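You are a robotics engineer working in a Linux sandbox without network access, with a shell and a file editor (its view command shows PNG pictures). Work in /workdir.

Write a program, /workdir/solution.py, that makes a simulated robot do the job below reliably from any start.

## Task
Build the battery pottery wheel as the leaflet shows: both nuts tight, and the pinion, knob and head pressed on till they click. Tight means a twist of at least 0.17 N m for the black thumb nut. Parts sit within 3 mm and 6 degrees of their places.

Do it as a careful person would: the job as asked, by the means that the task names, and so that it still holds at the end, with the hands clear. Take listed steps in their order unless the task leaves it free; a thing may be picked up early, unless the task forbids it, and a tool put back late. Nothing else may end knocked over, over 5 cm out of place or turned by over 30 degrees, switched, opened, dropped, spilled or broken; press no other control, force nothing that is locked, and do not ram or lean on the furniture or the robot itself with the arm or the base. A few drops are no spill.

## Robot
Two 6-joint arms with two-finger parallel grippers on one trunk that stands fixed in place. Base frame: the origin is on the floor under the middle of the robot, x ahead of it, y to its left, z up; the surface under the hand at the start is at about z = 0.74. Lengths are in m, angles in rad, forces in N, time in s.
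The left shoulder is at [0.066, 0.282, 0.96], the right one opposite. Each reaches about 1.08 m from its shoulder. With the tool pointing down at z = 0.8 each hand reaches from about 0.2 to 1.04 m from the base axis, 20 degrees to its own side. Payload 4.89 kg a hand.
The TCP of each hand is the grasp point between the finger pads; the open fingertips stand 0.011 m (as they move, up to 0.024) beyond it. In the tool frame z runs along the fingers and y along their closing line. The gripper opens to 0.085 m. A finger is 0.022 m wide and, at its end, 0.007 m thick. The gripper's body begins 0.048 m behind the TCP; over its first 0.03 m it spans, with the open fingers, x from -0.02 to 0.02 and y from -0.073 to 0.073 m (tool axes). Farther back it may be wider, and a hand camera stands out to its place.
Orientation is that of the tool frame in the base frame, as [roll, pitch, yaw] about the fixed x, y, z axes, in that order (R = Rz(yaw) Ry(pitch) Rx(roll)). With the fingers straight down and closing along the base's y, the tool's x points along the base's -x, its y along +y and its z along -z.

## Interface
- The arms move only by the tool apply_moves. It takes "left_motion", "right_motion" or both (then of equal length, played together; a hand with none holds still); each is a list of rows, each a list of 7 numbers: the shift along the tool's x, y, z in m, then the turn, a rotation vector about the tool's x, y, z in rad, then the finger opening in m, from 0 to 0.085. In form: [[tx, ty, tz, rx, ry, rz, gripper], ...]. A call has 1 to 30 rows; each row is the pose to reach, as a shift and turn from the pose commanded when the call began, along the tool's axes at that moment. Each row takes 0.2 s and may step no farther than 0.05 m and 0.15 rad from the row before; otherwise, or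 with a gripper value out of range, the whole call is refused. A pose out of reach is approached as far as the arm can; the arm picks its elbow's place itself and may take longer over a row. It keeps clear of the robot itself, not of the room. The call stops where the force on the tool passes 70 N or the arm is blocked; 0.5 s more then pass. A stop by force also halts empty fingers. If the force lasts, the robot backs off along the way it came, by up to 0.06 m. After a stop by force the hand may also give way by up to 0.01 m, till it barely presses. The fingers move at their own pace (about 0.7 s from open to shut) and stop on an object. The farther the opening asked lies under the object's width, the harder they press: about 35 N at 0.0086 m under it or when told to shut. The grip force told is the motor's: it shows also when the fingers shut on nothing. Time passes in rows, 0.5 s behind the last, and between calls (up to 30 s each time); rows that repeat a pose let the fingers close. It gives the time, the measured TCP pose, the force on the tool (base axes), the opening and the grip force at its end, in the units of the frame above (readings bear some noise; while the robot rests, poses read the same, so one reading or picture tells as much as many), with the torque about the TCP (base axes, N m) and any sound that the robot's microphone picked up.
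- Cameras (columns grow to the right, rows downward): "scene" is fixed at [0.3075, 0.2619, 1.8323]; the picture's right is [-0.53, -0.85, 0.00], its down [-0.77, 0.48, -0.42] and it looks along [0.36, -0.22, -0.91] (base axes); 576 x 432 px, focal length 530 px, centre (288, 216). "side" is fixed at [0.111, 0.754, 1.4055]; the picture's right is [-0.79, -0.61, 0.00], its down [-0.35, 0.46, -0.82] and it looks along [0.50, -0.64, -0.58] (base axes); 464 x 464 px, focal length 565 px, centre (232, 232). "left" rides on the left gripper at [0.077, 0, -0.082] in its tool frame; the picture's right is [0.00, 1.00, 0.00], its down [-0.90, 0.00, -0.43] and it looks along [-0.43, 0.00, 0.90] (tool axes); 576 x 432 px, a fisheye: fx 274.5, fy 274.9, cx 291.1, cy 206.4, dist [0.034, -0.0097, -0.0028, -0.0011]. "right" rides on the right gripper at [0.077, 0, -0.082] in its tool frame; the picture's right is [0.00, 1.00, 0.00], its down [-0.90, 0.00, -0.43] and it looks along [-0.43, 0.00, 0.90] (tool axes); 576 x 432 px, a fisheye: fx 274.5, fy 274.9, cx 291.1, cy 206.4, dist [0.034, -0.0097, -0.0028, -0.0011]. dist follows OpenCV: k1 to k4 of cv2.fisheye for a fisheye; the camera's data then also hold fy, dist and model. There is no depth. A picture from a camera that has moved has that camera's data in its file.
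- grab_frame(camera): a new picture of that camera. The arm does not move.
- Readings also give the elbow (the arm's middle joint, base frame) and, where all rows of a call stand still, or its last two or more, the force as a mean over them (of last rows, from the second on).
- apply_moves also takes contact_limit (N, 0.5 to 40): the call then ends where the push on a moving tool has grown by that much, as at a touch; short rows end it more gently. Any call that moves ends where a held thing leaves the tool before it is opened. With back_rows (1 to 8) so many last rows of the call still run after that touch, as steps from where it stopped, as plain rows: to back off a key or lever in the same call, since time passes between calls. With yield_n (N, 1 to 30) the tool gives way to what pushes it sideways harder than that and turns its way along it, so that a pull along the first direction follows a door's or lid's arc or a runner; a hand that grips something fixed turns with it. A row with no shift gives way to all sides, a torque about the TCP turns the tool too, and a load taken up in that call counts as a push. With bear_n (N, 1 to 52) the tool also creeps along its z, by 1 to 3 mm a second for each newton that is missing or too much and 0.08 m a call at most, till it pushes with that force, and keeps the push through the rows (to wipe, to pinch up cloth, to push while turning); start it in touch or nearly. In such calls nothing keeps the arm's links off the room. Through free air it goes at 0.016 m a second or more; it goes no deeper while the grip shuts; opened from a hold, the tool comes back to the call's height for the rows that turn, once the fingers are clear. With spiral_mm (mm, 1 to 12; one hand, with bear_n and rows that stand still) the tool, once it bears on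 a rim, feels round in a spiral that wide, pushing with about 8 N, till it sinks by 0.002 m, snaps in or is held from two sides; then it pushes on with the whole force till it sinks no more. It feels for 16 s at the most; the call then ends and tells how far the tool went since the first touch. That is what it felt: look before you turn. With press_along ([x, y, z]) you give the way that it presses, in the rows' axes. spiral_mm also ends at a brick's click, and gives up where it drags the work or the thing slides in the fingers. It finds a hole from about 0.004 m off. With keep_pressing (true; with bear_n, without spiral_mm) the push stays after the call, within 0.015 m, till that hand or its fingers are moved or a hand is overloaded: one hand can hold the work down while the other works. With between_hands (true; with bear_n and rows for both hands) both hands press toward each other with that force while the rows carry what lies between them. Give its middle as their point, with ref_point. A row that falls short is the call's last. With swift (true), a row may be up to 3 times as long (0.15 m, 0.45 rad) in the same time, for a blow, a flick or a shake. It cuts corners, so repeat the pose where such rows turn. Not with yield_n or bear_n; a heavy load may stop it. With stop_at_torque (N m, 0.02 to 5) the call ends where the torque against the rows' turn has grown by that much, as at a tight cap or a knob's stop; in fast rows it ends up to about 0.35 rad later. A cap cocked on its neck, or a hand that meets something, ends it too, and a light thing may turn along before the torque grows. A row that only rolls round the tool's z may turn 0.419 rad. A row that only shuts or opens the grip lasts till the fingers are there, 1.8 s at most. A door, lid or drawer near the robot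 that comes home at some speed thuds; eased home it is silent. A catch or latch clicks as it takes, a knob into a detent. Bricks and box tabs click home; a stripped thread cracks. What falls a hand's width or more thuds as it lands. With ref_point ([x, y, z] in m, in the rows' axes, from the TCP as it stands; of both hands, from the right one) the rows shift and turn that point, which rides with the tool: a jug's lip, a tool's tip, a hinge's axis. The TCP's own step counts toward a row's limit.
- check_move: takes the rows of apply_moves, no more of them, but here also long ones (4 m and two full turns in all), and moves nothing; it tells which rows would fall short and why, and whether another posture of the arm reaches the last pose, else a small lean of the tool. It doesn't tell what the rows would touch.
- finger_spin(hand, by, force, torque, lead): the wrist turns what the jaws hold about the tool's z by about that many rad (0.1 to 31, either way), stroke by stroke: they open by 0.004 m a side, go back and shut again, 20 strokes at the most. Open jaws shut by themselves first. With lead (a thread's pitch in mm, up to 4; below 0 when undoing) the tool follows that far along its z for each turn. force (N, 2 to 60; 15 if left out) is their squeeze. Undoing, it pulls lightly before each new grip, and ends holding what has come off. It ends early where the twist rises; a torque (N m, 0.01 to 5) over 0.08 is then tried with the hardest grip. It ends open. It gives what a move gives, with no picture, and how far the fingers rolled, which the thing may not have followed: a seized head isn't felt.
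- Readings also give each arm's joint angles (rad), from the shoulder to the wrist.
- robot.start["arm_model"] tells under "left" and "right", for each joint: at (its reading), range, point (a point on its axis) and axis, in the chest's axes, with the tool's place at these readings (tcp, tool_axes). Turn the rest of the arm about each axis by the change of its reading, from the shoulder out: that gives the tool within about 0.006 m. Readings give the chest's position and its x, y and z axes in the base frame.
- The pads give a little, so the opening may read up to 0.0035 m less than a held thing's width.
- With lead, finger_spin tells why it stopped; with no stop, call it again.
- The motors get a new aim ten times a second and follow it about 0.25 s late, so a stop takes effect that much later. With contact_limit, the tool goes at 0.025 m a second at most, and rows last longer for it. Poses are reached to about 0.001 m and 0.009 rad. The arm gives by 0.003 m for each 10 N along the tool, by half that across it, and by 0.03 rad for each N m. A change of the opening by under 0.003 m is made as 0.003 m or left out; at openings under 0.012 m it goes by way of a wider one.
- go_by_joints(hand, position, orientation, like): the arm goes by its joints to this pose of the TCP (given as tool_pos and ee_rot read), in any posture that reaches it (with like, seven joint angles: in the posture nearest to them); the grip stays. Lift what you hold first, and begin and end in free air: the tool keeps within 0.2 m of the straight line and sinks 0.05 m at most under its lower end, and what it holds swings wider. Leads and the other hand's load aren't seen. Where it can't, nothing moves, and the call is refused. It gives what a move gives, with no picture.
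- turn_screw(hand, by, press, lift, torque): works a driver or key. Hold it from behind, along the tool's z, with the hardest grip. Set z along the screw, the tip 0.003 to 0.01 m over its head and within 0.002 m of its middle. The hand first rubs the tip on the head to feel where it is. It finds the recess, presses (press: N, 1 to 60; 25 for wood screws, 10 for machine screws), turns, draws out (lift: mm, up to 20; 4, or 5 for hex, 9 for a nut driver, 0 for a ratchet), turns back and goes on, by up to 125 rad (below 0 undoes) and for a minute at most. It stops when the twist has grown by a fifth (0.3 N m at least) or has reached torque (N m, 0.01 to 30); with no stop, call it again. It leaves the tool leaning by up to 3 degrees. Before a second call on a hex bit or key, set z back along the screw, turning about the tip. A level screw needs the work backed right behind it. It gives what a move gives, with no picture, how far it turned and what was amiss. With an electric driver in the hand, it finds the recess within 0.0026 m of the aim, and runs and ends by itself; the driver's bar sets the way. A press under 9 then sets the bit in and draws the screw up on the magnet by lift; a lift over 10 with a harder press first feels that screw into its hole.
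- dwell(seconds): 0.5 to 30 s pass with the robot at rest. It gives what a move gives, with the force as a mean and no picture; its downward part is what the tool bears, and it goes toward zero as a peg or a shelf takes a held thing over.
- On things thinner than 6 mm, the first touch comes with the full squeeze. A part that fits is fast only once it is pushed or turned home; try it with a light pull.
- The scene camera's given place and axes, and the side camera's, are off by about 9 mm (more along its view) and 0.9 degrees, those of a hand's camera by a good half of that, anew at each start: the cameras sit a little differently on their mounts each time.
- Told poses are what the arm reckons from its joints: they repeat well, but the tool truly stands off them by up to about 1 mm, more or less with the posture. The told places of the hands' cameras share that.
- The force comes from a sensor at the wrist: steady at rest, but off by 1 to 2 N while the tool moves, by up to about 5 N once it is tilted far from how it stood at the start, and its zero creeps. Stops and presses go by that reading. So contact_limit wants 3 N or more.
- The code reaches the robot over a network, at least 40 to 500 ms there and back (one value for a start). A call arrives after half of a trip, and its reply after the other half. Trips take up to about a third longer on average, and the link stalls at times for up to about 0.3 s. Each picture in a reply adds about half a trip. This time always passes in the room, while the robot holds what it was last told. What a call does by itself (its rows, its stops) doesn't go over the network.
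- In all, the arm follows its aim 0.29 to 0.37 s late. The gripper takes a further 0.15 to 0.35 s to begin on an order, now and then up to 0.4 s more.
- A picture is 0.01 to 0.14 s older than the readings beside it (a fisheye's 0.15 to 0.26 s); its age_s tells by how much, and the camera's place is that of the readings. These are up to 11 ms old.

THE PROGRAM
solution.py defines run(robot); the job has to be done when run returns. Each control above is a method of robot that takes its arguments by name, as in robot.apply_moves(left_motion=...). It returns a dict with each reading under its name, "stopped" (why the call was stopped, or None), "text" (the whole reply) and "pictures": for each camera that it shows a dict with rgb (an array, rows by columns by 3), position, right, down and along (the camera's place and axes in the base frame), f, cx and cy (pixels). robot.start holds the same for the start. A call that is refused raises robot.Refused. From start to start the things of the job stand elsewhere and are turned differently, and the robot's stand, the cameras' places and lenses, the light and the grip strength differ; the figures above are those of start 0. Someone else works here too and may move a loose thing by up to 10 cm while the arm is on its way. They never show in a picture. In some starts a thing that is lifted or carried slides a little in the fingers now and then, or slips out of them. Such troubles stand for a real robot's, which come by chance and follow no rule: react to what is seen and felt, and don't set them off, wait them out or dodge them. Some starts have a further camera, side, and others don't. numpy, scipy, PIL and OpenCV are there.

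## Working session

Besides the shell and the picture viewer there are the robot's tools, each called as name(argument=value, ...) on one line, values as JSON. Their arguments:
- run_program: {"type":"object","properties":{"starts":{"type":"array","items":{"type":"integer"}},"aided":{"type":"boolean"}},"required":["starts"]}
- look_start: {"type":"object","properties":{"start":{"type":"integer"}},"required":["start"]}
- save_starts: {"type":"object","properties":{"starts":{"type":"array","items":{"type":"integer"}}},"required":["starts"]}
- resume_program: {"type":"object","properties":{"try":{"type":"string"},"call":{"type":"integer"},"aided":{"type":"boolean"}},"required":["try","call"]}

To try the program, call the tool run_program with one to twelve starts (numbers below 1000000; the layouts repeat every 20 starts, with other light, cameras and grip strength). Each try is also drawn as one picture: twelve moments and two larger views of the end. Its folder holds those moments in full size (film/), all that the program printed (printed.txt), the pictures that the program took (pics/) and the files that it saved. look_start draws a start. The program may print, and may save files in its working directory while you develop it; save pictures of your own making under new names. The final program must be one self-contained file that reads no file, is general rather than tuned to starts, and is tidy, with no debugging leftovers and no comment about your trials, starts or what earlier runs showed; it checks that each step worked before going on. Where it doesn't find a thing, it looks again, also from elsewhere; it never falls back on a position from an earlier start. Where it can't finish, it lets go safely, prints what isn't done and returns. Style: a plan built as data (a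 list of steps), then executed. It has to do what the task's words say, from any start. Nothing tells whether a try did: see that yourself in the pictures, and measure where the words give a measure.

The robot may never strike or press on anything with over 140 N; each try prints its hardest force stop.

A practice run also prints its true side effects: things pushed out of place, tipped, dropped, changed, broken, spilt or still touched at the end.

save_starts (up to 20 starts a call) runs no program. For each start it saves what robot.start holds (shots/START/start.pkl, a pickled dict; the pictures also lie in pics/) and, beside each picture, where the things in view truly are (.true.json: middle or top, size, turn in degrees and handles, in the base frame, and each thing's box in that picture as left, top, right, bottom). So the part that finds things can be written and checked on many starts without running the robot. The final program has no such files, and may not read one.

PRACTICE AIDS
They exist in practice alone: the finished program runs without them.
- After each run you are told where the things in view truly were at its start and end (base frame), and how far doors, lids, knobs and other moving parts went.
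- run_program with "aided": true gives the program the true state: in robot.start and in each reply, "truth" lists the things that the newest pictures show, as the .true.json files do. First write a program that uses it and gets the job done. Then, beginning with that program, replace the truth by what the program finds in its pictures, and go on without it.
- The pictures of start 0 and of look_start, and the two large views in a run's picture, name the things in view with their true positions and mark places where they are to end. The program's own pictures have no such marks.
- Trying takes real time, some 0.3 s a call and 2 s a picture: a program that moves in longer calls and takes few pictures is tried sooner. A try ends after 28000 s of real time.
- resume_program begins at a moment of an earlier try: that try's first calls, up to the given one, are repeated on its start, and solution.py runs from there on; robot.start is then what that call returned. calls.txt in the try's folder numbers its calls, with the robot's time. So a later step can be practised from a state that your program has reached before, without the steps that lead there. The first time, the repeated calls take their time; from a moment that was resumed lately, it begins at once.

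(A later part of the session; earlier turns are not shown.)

```bash
cd /workdir; ls; wc -l dev/src/*; cat dev/build.sh; cat solution.py
```

```text
dev
pics
runs
shots
solution.py
start0
tmp
  257 dev/src/10_geometry.py
  158 dev/src/20_parts.py
  177 dev/src/30_vision.py
  226 dev/src/40_finding.py
  181 dev/src/50_hand.py
  113 dev/src/60_planning.py
  142 dev/src/65_bench.py
  453 dev/src/70_builder.py
 1707 total
#!/bin/sh
cat /workdir/dev/src/[0-9]*.py > /workdir/dev/wheel.py
import sys; sys.path.insert(0,'/workdir/dev')
import harness
def run(robot): harness.run(robot)
```

```bash
cd /workdir; cat dev/src/10_* dev/src/20_*; cat dev/harness.py
```

```text
"""Builds the battery pottery wheel in the order of its leaflet.

The job is the list PLAN. Every part has a solid model, which is matched to the
pictures of the hand cameras to find the part on the table, in the fingers and
in its place. Models and PLAN are written in mm and degrees, all else in m and rad.
"""
from dataclasses import dataclass
from functools import lru_cache
from itertools import product

import cv2
import numpy as np
from numpy.linalg import inv, norm
from scipy.ndimage import maximum_filter
from scipy.spatial import cKDTree
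from scipy.spatial.transform import Rotation

MM = 0.001
DEG = np.pi / 180
TABLE = 0.74


# ---------------------------------------------------------------- poses

def rot(vector):
    return cv2.Rodrigues(np.array(vector, float))[0]


def turn_of(pose):
    return Rotation.from_matrix(pose[:3, :3]).as_rotvec()


def frame(position=(0, 0, 0), axes=np.eye(3)):
    pose = np.eye(4)
    pose[:3, :3], pose[:3, 3] = axes, position
    return pose


def upright(x, y, z, yaw=0.0):
    return frame((x, y, z), rot([0, 0, yaw]))


def nudge(step):
    return frame(step[:3], rot(step[3:]))


def raised(pose, height):
    return frame((0, 0, height)) @ pose


def backed(tool, distance):
    return tool @ frame((0, 0, -distance))


def carry(pose, points):
    return np.asarray(points) @ pose[:3, :3].T + pose[:3, 3]


def yaw_of(pose):
    return np.arctan2(pose[1, 0], pose[0, 0])


def lean_of(pose):
    return np.arccos(np.clip(pose[2, 2], -1, 1))


def standing(pose):
    """Whether a pose is upright on the table."""
    return lean_of(pose) < 1e-3 and abs(pose[2, 3] - TABLE) < 1e-4


def apart(a, b):
    """Distance between two poses in the plane of the table."""
    return norm(a[:2, 3] - b[:2, 3])


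def wrap(angle, period=2 * np.pi):
    return (angle + period / 2) % period - period / 2


def unit(vectors):
    return vectors / np.maximum(norm(vectors, axis=-1, keepdims=True), 1e-12)


def line(a, b, step):
    return np.linspace(a, b, int(norm(np.subtract(b, a)) / step) + 2)


def lattice(low, high, step):
    """A grid of points that fills a box, as an array with the coordinates last."""
    return np.stack(np.meshgrid(*[np.arange(a, b + 1e-9, step) for a, b in zip(low, high)], indexing='ij'), -1)


# ---------------------------------------------------------------- solids

class Lathe:
    """A solid of revolution about a vertical axis, given by its (radius, height) profile."""

    def __init__(self, colour, profile, at=(0, 0)):
        self.colour = colour
        self.profile = np.array(profile, float) * MM
        self.at = np.array([*at, 0.0]) * MM

    def hit(self, eye, rays, up):
        """Distance along each ray to the surface, and how far the surface faces up there."""
        (x, y, z), (dx, dy, dz) = eye - self.at, rays.T
        best, level = np.full(len(rays), np.inf), np.zeros(len(rays))
        for (r0, z0), (r1, z1) in zip(self.profile, self.profile[1:]):
            if z0 == z1:
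                t = (z0 - z) / dz
                r = np.hypot(x + t * dx, y + t * dy)
                found = [(t, (r - r0) * (r - r1) <= 0)]
            else:
                slope = (r1 - r0) / (z1 - z0)
                r = r0 + slope * (z - z0)
                a = dx * dx + dy * dy - (slope * dz) ** 2
                b = x * dx + y * dy - r * slope * dz
                square = b * b - a * (x * x + y * y - r * r)
                root = np.sqrt(np.maximum(square, 0))
                found = [(t, (square > 0) & ((z + t * dz - z0) * (z + t * dz - z1) <= 0))
                         for t in ((root - b) / a, (-root - b) / a)]
            for t, inside in found:
                nearer = np.flatnonzero(inside & (t > 0) & (t < best))
                if len(nearer):
                    best[nearer] = t[nearer]
                    outward = unit((x, y) + t[nearer, None] * rays[nearer, :2]) @ up[:2]
                    level[nearer] = ((z1 - z0) * outward + (r0 - r1) * up[2]) / np.hypot(r1 - r0, z1 - z0)
        return best, level

    def curves(self, eye, step):
        """The edges and the silhouette as they are seen from the eye."""
        x, y, z = eye - self.at
        for r, height in np.unique(self.profile, axis=0):
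            if r > 0:
                a = np.linspace(0, 2 * np.pi, max(12, int(2 * np.pi * r / step)) + 1)
                yield self.at + np.c_[r * np.cos(a), r * np.sin(a), np.full_like(a, height)]
        for (r0, z0), (r1, z1) in zip(self.profile, self.profile[1:]):
            if z1 > z0:
                cosine = (r0 + (r1 - r0) * (z - z0) / (z1 - z0)) / (np.hypot(x, y) + 1e-9)
                for side in (-1, 1) if abs(cosine) < 1 else ():
                    a = np.arctan2(y, x) + side * np.arccos(cosine)
                    ends = [[(r + 2e-5) * np.cos(a), (r + 2e-5) * np.sin(a), h] for r, h in ((r0, z0), (r1, z1))]
                    yield self.at + line(*ends, step)


class Gear(Lathe):
    """A toothed disc with one tooth on its x axis. The teeth are taken as flat, at half its thickness."""
    THICKNESS, LEVEL, FOOT, TIP = 8.0, 4.4, 2.55, 0.75       # the last two are half widths of a tooth

    def __init__(self, colour, teeth, root, tip):
        super().__init__(colour, [(0, 0), (root, 0), (root, self.THICKNESS), (0, self.THICKNESS)])
        tooth = np.array([root - 1j * self.FOOT, tip - 1j * self.TIP, tip + 1j * self.TIP, root + 1j * self.FOOT]) * MM
        rim = np.outer(np.exp(2j * np.pi * np.arange(teeth + 1) / teeth), tooth).ravel()[:-3]
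        self.rim = np.c_[rim.real, rim.imag, np.full(len(rim), self.LEVEL * MM)]
        self.pitch, self.flank = 2 * np.pi / teeth, (np.angle(tooth[2:]), abs(tooth[2:]))

    def hit(self, eye, rays, up):
        best, level = super().hit(eye, rays, up)
        t = (self.LEVEL * MM - eye[2]) / rays[:, 2]
        x, y = eye[:2, None] + t * rays[:, :2].T
        nearer = (t > 0) & (t < best) & (np.hypot(x, y) < np.interp(abs(wrap(np.arctan2(y, x), self.pitch)), *self.flank))
        best[nearer], level[nearer] = t[nearer], 0.5
        return best, level

    def curves(self, eye, step):
        yield from super().curves(eye, step)
        yield np.concatenate([line(a, b, 1.5 * step)[:-1] for a, b in zip(self.rim, self.rim[1:])] + [self.rim[-1:]])


class Prism:
    """A prism on a convex, counter-clockwise outline, with its top drawn in by `inset` (one figure, or x and y)."""

    def __init__(self, colour, corners, bottom, top, inset=0):
        self.colour = colour
        corners, ones = np.array(corners, float), np.ones(len(corners))
        outward = unit(np.roll(corners, -1, 0) - corners) @ [[0, -1], [1, 0]]
        previous = np.roll(outward, 1, 0)
        mitre = (outward + previous) / (1 + (outward * previous).sum(1, keepdims=True))
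        self.rims = np.c_[corners, bottom * ones] * MM, np.c_[corners - mitre * inset, top * ones] * MM
        walls = unit(np.c_[outward * (top - bottom), (outward ** 2 * inset).sum(1)])
        self.normals = np.r_[walls, [[0, 0, -1], [0, 0, 1]]]
        self.offsets = np.r_[(walls * self.rims[0]).sum(1), -bottom * MM, top * MM]

    def hit(self, eye, rays, up):
        rate = self.normals @ rays.T + 1e-15
        t = (self.offsets - self.normals @ eye)[:, None] / rate
        enter, leave = np.where(rate < 0, t, 0), np.where(rate > 0, t, np.inf).min(0)
        face, enter = enter.argmax(0), enter.max(0)
        return np.where(enter < leave, enter, np.inf), (self.normals @ up)[face]

    def curves(self, eye, step):
        for rim in self.rims:
            yield from (line(a, b, step) for a, b in zip(rim, np.roll(rim, -1, 0)))
        yield from (line(a, b, step) for a, b in zip(*self.rims))

    def distance(self, points):
        """How far the points lie outside; less than zero inside."""
        return (self.normals @ points.T - self.offsets[:, None]).max(0)


def rod(colour, steps, bottom=0, bore=0, at=(0, 0)):
    """A stack of cylinders, each given as (radius, top)."""
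    profile = [(bore, bottom)]
    for radius, top in steps:
        profile += [(radius, profile[-1][1]), (radius, top)]
    profile.append((bore, profile[-1][1]))
    return Lathe(colour, profile + profile[:1] * (bore > 0), at)


def box(colour, x, y, length, width, bottom, top, inset=0):
    corners = [(x + i * length / 2, y + j * width / 2) for i, j in ((-1, -1), (1, -1), (1, 1), (-1, 1))]
    return Prism(colour, corners, bottom, top, inset)


def pocket(colour, x, y, length, width, bottom, top, wall=2.1):
    return [side for s in (-1, 1) for side in (
        box(colour, x + s * (length + wall) / 2, y, wall, width + 2 * wall, bottom, top),
        box(colour, x, y + s * (width + wall) / 2, length + 2 * wall, wall, bottom, top))]


def cast(scene, eye, rays):
    """Follows rays into a list of (solids, pose).

    Gives for each the distance, the number of the solid met (-1 for none) and how far it faces up there.
    """
    depth, which, level = np.full(len(rays), np.inf), np.full(len(rays), -1), np.ones(len(rays))
    number = 0
    for solids, pose in scene:
        local_eye, local_rays = carry(inv(pose), eye), rays @ pose[:3, :3] + 1e-12
        for solid in solids:
            t, flat = solid.hit(local_eye, local_rays, pose[2, :3])
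            nearer = t < depth
            depth[nearer], which[nearer], level[nearer] = t[nearer], number, flat[nearer]
            number += 1
    return depth, which, np.maximum(level, 0)


def surface(solids, step):
    """Points on the edges and all over the outside of the solids."""
    edges = outline(solids, np.array([0, 0, 2.0]), step)[0]
    low, high, points = edges.min(0), edges.max(0), [edges]
    points += [gear.rim * (1, 1, z / Gear.LEVEL) for gear in solids if isinstance(gear, Gear) for z in (0, Gear.THICKNESS)]
    for direction in np.r_[np.eye(3), -np.eye(3)]:
        eye = (low + high) / 2 + 5 * direction
        rays = unit(lattice(low, np.where(direction, low, high), step).reshape(-1, 3) - eye)
        depth = cast([(solids, np.eye(4))], eye, rays)[0]
        points.append(eye + (rays * depth[:, None])[np.isfinite(depth)])
    return np.concatenate(points)


def outline(solids, eye, step):
    """Points on the edges of the solids, and the edges' directions there."""
    curves = [curve for solid in solids for curve in solid.curves(eye, step)]
    return (np.concatenate([(c[1:] + c[:-1]) / 2 for c in curves]),
            np.concatenate([unit(np.diff(c, axis=0)) for c in curves]))


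# ---------------------------------------------------------------- the parts and the plan

# How each material looks on a level face, on a wall and in glare, where the table looks like WOOD.
WOOD = np.array([176, 130, 89])
COLOURS = {
    'black': ((88, 80, 72), (38, 30, 24), (110, 102, 95)), 'grey': ((109, 107, 104), (66, 62, 58), (135, 132, 128)),
    'white': ((252, 246, 238), (170, 148, 122), (290, 285, 275)), 'steel': ((183, 165, 150), (80, 73, 68), (240, 235, 230)),
    'tin': ((192, 176, 160), (113, 81, 53), (270, 262, 255)), 'brass': ((220, 168, 64), (105, 60, 8), (265, 265, 205)),
    'red': ((240, 84, 72), (135, 35, 25), (290, 125, 110)), 'orange': ((250, 130, 72), (165, 66, 24), (265, 180, 130)),
    'yellow': ((238, 196, 60), (155, 105, 15), (280, 245, 115)), 'green': ((181, 231, 191), (99, 120, 88), (215, 265, 225)),
    'teal': ((74, 177, 172), (42, 100, 88), (115, 220, 212)), 'blue': ((83, 112, 182), (42, 55, 86), (115, 148, 220)),
    'purple': ((160, 126, 178), (125, 94, 138), (195, 160, 212)), 'hole': ((25, 35, 25),) * 3,
    'print': ((250, 244, 235), (225, 215, 200), (250, 244, 235)),
}


@dataclass(frozen=True)
class Handle:
    """A place by which the jaws can hold a part."""
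    width: float
    height: float           # of its middle
    x: float = 0
    jaws: tuple = None      # allowed directions of the closing line; None is any


@dataclass(eq=False)
class Part:
    name: str
    solids: list
    handles: list = ()      # the part is put in by the first of them
    tips: float = 0         # height of the fingertips over the part's foot in that grip
    period: float = 0       # turn after which the part looks the same; 0 if it is round
    reversible: bool = False        # the same when it is upside down

    def __post_init__(self):
        above = np.array([0.0, 0.0, 2.0])
        edges = outline(self.solids, above, MM)[0]
        self.low, self.high = edges.min(0), edges.max(0)
        self.middle, self.height = (self.low + self.high) / 2, self.high[2]
        self.radius = norm(edges[:, :2], axis=1).max()
        self.cloud = surface(self.solids, max(4 * MM, self.radius / 16))
        self.colour = self.solids[0].colour
        self.bounds = [box(self.colour, *self.middle[:2] / MM, *(self.high - self.low)[:2] / MM, 0, self.height / MM)]
        body = outline([solid for solid in self.solids if solid.colour == self.colour], above, MM)[0]
        self.core = (body.min(0) + body.max(0)) / 2     # middle of what has the main colour
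        self.tipping = np.arctan2(self.cloud[self.cloud[:, 2] < MM, 1].max(), self.core[2])

    @property
    def keyed(self):
        """Whether the part fits only when it is turned the right way."""
        return self.period > 90


def socket(radius):
    """The mouth of a hole in the underside of a part."""
    return rod('hole', [(radius, 0)], -0.05)


SPINDLE, IDLER_PIN, MOTOR_RING, CONTROL_POCKET = (-35, 0), (1.8, 17.2), (27.5, 24.05), (62, -30)
BATTERY_POCKET, PEG, STUDS = (10, -36.2), (36.3, 34.1), ((80, 45), (-80, -45))

CHASSIS = Part('chassis', [
    box('grey', 0, 0, 190, 120, 0, 9.8), box('grey', 0, 0, 184, 114, 9.8, 13), box('grey', 0, 0, 184, 114, 13, 15, 2.3),
    *pocket('grey', *BATTERY_POCKET, 50.5, 28.5, 15, 23), box('red', 28.1, -36.2, 12.5, 25.5, 15, 15.2),
    *pocket('grey', *CONTROL_POCKET, 32.5, 26.3, 15, 21.7), rod('grey', [(16.2, 23)], 15, 13.6, MOTOR_RING),
    rod('grey', [(9, 34.3)], 15, at=SPINDLE), rod('steel', [(3.9, 65.5)], 34.3, at=SPINDLE),
    rod('steel', [(3, 57)], 15, at=IDLER_PIN),
    *[rod('grey', [(5.9, 62)], 15, at=at) for at in STUDS], *[rod('steel', [(3, 72)], 62, at=at) for at in STUDS],
], period=360)
PILLAR = Part('pillar', [rod('grey', [(5.9, 62)])], [Handle(11.8, 50)], tips=40)
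CONTROL = Part('speed control', [box('blue', 0, 0, 30, 24, 0, 21.3), rod('steel', [(4.1, 50.5), (2.5, 59.5)], 21.3)],
               [Handle(24, 14, jaws=(90,)), Handle(30, 14, jaws=(0,)), Handle(8.2, 38)], tips=9, period=180)
BATTERY = Part('battery pack', [box('white', -6, 0, 36, 26, 0, 18), box('red', 18, 0, 12, 26, 0, 18)],
               [Handle(26, 12, jaws=(90,)), Handle(48, 12, jaws=(0,))], tips=10, period=360, reversible=True)
MOTOR = Part('motor', [rod('tin', [(12.7, 26.3)]), rod('steel', [(2.1, 36)], 26.3)], [Handle(25.6, 17)], tips=12)
PINION = Part('pinion', [Gear('red', 10, 6.5, 11.7), rod('red', [(7.35, 16.1)], 8), socket(2.2)],
              [Handle(14.7, 13), Handle(23, 5)], tips=9.5, period=36)
BEARING = Part('thrust bearing', [rod('brass', [(12, 9)], bore=4.7)], [Handle(24, 5.5)], tips=2, reversible=True)
SLEEVE = Part('spacer sleeve', [rod('black', [(7.3, 28)], bore=3.5)], [Handle(14.6, 18)], tips=15, reversible=True)
IDLER = Part('idler gear', [Gear('yellow', 16, 13.4, 18.2), rod('yellow', [(8.1, 16.3)], 8, 3.4), socket(3.4)],
             [Handle(16, 13), Handle(36, 5)], tips=9.5, period=22.5)
SPINDLE_GEAR = Part('spindle gear', [Gear('white', 24, 21.4, 25.9), rod('white', [(8, 37.8), (4.9, 47)], 8), socket(4.2)],
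                    [Handle(16, 26), Handle(51.5, 5)], tips=22, period=15)
COVER = Part('cover', [
    box('green', 0, 0, 190, 120, 0, 53.7), rod('green', [(16.8, 70)], 53.7, 8.8, SPINDLE),
    rod('green', [(4.6, 68)], 53.7, at=PEG), rod('hole', [(5.55, 53.8)], 53.7, at=CONTROL_POCKET),
    *[rod('hole', [(3.7, 53.8)], 53.7, at=at) for at in STUDS],
], [Handle(34.6, 65, SPINDLE[0], (0, 15, -15, 30, -30, 45, -45))], tips=56, period=360)
KNOB = Part('speed knob', [rod('white', [(13, 15)]), socket(2.6)], [Handle(26, 8)], tips=3)
NUTS = [Part('thumb nut', [rod('black', [(12.5, 13)], bore=3.3)], [Handle(25, 7)], tips=3, reversible=True) for _ in STUDS]
PAN = Part('slip pan', [
    Lathe('purple', [(18.6, 0), (43, 0), (50, 27), (46.8, 27), (40.6, 3), (21.7, 3), (21.7, 13), (18.6, 13), (18.6, 0)]),
], [Handle(43.4, 11)], tips=5)
HEAD = Part('wheel head', [rod('orange', [(8, 13), (27.8, 21)]), socket(5)], [Handle(55.6, 17), Handle(16, 6)], tips=11.5)
POST = Part('guide post', [rod('teal', [(9.3, 46), (5, 62)]), socket(4.9)], [Handle(18.6, 32)], tips=30)
GUIDE_ARM = Part('guide arm', [
    rod('teal', [(10.5, 14)], bore=5.5),
    Prism('teal', [(8.5, -6.35), (45.2, -6.35), (55.7, -2), (55.7, 2), (45.2, 6.35), (8.5, 6.35)], 0, 11.7),
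], [Handle(21, 7, 0, (90,)), Handle(12.7, 7, 28, (90,)), Handle(66, 7, 22.6, (0,))], tips=3, period=360)
LEAFLET = Part('leaflet', [box('print', 0, 0, 272, 410, 0, 260, inset=(135, 0))], period=360)


GAP = 8 * MM                # between a held part and what it is about to meet
LEANS = (0, 8 * DEG, 16 * DEG)      # a tool that leans outward reaches farther


@dataclass(eq=False)
class Step:
    part: Part
    onto: Part              # the part that receives it
    at: tuple               # its place on the chassis
    height: float           # of its foot once it is home
    entry: float            # height at which its foot first meets something
    finish: str = 'set'     # 'set', 'click' or 'tighten'
    yaw: float = 0
    meshes: Part = None

    @property
    def seat(self):
        return upright(self.at[0] * MM, self.at[1] * MM, self.height * MM, self.yaw * DEG)

    @property
    def rise(self):
        """Height over the seat from which the part is lowered."""
        return (self.entry - self.height) * MM + GAP

    @property
    def leans(self):
        return (0,) if self.finish == 'tighten' else LEANS

    @property
    def slack(self):
        """Height over the seat below which the part has entered as far as it goes without its finish."""
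        return {'set': 2.8, 'click': 4.3, 'tighten': 9}[self.finish] * MM


TOWARD_HEAD = np.degrees(np.arctan2(SPINDLE[1] - PEG[1], SPINDLE[0] - PEG[0]))

PLAN = [
    Step(CONTROL, CHASSIS, CONTROL_POCKET, 16, 22),
    Step(BATTERY, CHASSIS, BATTERY_POCKET, 16, 23),
    Step(MOTOR, CHASSIS, MOTOR_RING, 16, 23),
    Step(PINION, MOTOR, MOTOR_RING, 44, 52, 'click'),
    Step(BEARING, CHASSIS, SPINDLE, 35, 66),
    Step(SLEEVE, CHASSIS, IDLER_PIN, 16, 59),
    Step(IDLER, CHASSIS, IDLER_PIN, 44, 59, meshes=PINION),
    Step(SPINDLE_GEAR, CHASSIS, SPINDLE, 44, 66, meshes=IDLER),
    Step(COVER, CHASSIS, (0, 0), 10.7, 91),
    Step(KNOB, CONTROL, CONTROL_POCKET, 68, 76, 'click'),
    Step(NUTS[0], CHASSIS, STUDS[0], 64.5, 72, 'tighten'),
    Step(NUTS[1], CHASSIS, STUDS[1], 64.5, 72, 'tighten'),
    Step(PAN, COVER, SPINDLE, 64.5, 91),
    Step(HEAD, SPINDLE_GEAR, SPINDLE, 82.5, 91, 'click'),
    Step(POST, COVER, PEG, 64.5, 79),
    Step(GUIDE_ARM, POST, PEG, 110.5, 127, yaw=TOWARD_HEAD),
]


"""Development wrapper: logs notes, calls and views."""
import os; os.environ['OMP_NUM_THREADS']=os.environ['OPENBLAS_NUM_THREADS']='1'
import sys,pickle,time,traceback; sys.path.insert(0,'/workdir/dev')
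import off, wheel, numpy as np, cv2
from off import six
STATE={'clock':0,'n':0,'pics':0,'truth':{}}
def fmt(a):
    if isinstance(a,np.ndarray): return str((six(a) if a.shape==(4,4) else a).round(1)).replace('  ',' ').replace('  ',' ')
    if isinstance(a,float): return f'{a:.4g}' if abs(a)<0.1 else f'{a:.2f}'
    return str(a)[:70]
def note(*a,show=None):
    with open('notes.txt','a') as f: f.write(f"[{STATE['n']} {STATE['clock']:.0f}s p{STATE['pics']}] "+' '.join(fmt(x) for x in a)+'\n')
    if show:
        os.makedirs('ov',exist_ok=True); v,p,T=show
        cv2.imwrite(f"ov/{STATE['pics']:03d}_{p.name.replace(' ','')}.jpg",off.overlay(v,p.solids,T,300,margin=14)[...,::-1])
wheel.note=note
class Spy:
    def __init__(s,r): s.r=r; s.start=r.start; s.Refused=r.Refused; s.see(r.start)
    def see(s,o):
        for t in o.get('truth') or []: STATE['truth'][t['name'] if 'nut' not in t['name'] else (round(t['centre'][0],2),round(t['centre'][1],2))]=t
    def __getattr__(s,n):
        def call(**k):
            o=getattr(s.r,n)(**k); STATE['n']+=1; STATE['clock']=o.get('clock',STATE['clock']); s.see(o)
            if n=='grab_frame': STATE['pics']+=1; STATE['last']=o.get('truth')
            else:
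                h='left' if 'left_motion' in k or k.get('hand')=='left' else 'right'
                extra=[l for l in o['text'].split('\n') if not l.startswith(('left','right','chest','clock'))]
                ks=[x for x in o if not x.startswith(('left','right','chest')) and x not in('clock','text','stopped','pictures','truth')]
                with open('calls.log','a') as f: f.write(f"[{STATE['n']} {STATE['clock']:.1f}] {n} {h} { {a:(b if 'motion' not in a else len(b)) for a,b in k.items()} } p={o[h+'_tool_pos']} F={o[h+'_force']} M={o[h+'_wrist_torque']} w={o[h+'_gripper_width']} g={o[h+'_finger_force']} {extra} {ks}\n")
            return o
        return call
VIEWS=[]
_look=wheel.Hand.look
def look(self):
    v=_look(self)
    if self.load:
        for t in STATE.get('last') or []:
            if (off.NAMES.get(t['name']) is self.load.part or 'nut' in t['name'] and 'nut' in self.load.part.name) and t['centre'][2]>0.775 and np.linalg.norm(t['centre']-v.tool[:3,3])<0.08:
                note('   truth in hand',(wheel.carry(np.linalg.inv(v.tool),t['centre'])-wheel.carry(self.load.held,self.load.part.middle))*1000,'tilt',t.get('tilt'))
    VIEWS.append(dict(n=STATE['pics'],call=STATE['n'],hand=self.name,pose=v.pose,told=v.told,tool=v.tool,w=self.width,focal=v.focal,centre=v.centre,dist=v.distortion,truth=STATE.get('last'))); return v
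wheel.Hand.look=look
def run(robot,body=None):
    t0=time.time(); c0=time.process_time()
    try: (body or wheel.run)(Spy(robot))
    except Exception as e: print('EXC',repr(e),traceback.extract_tb(e.__traceback__)[-1][1:3]); traceback.print_exc(file=open('trace.txt','w'))
    pickle.dump(VIEWS,open('views.pkl','wb'))
    print('sim',STATE['clock'],'real',round(time.time()-t0),'cpu',round(time.process_time()-c0),'pics',STATE['pics'])
```

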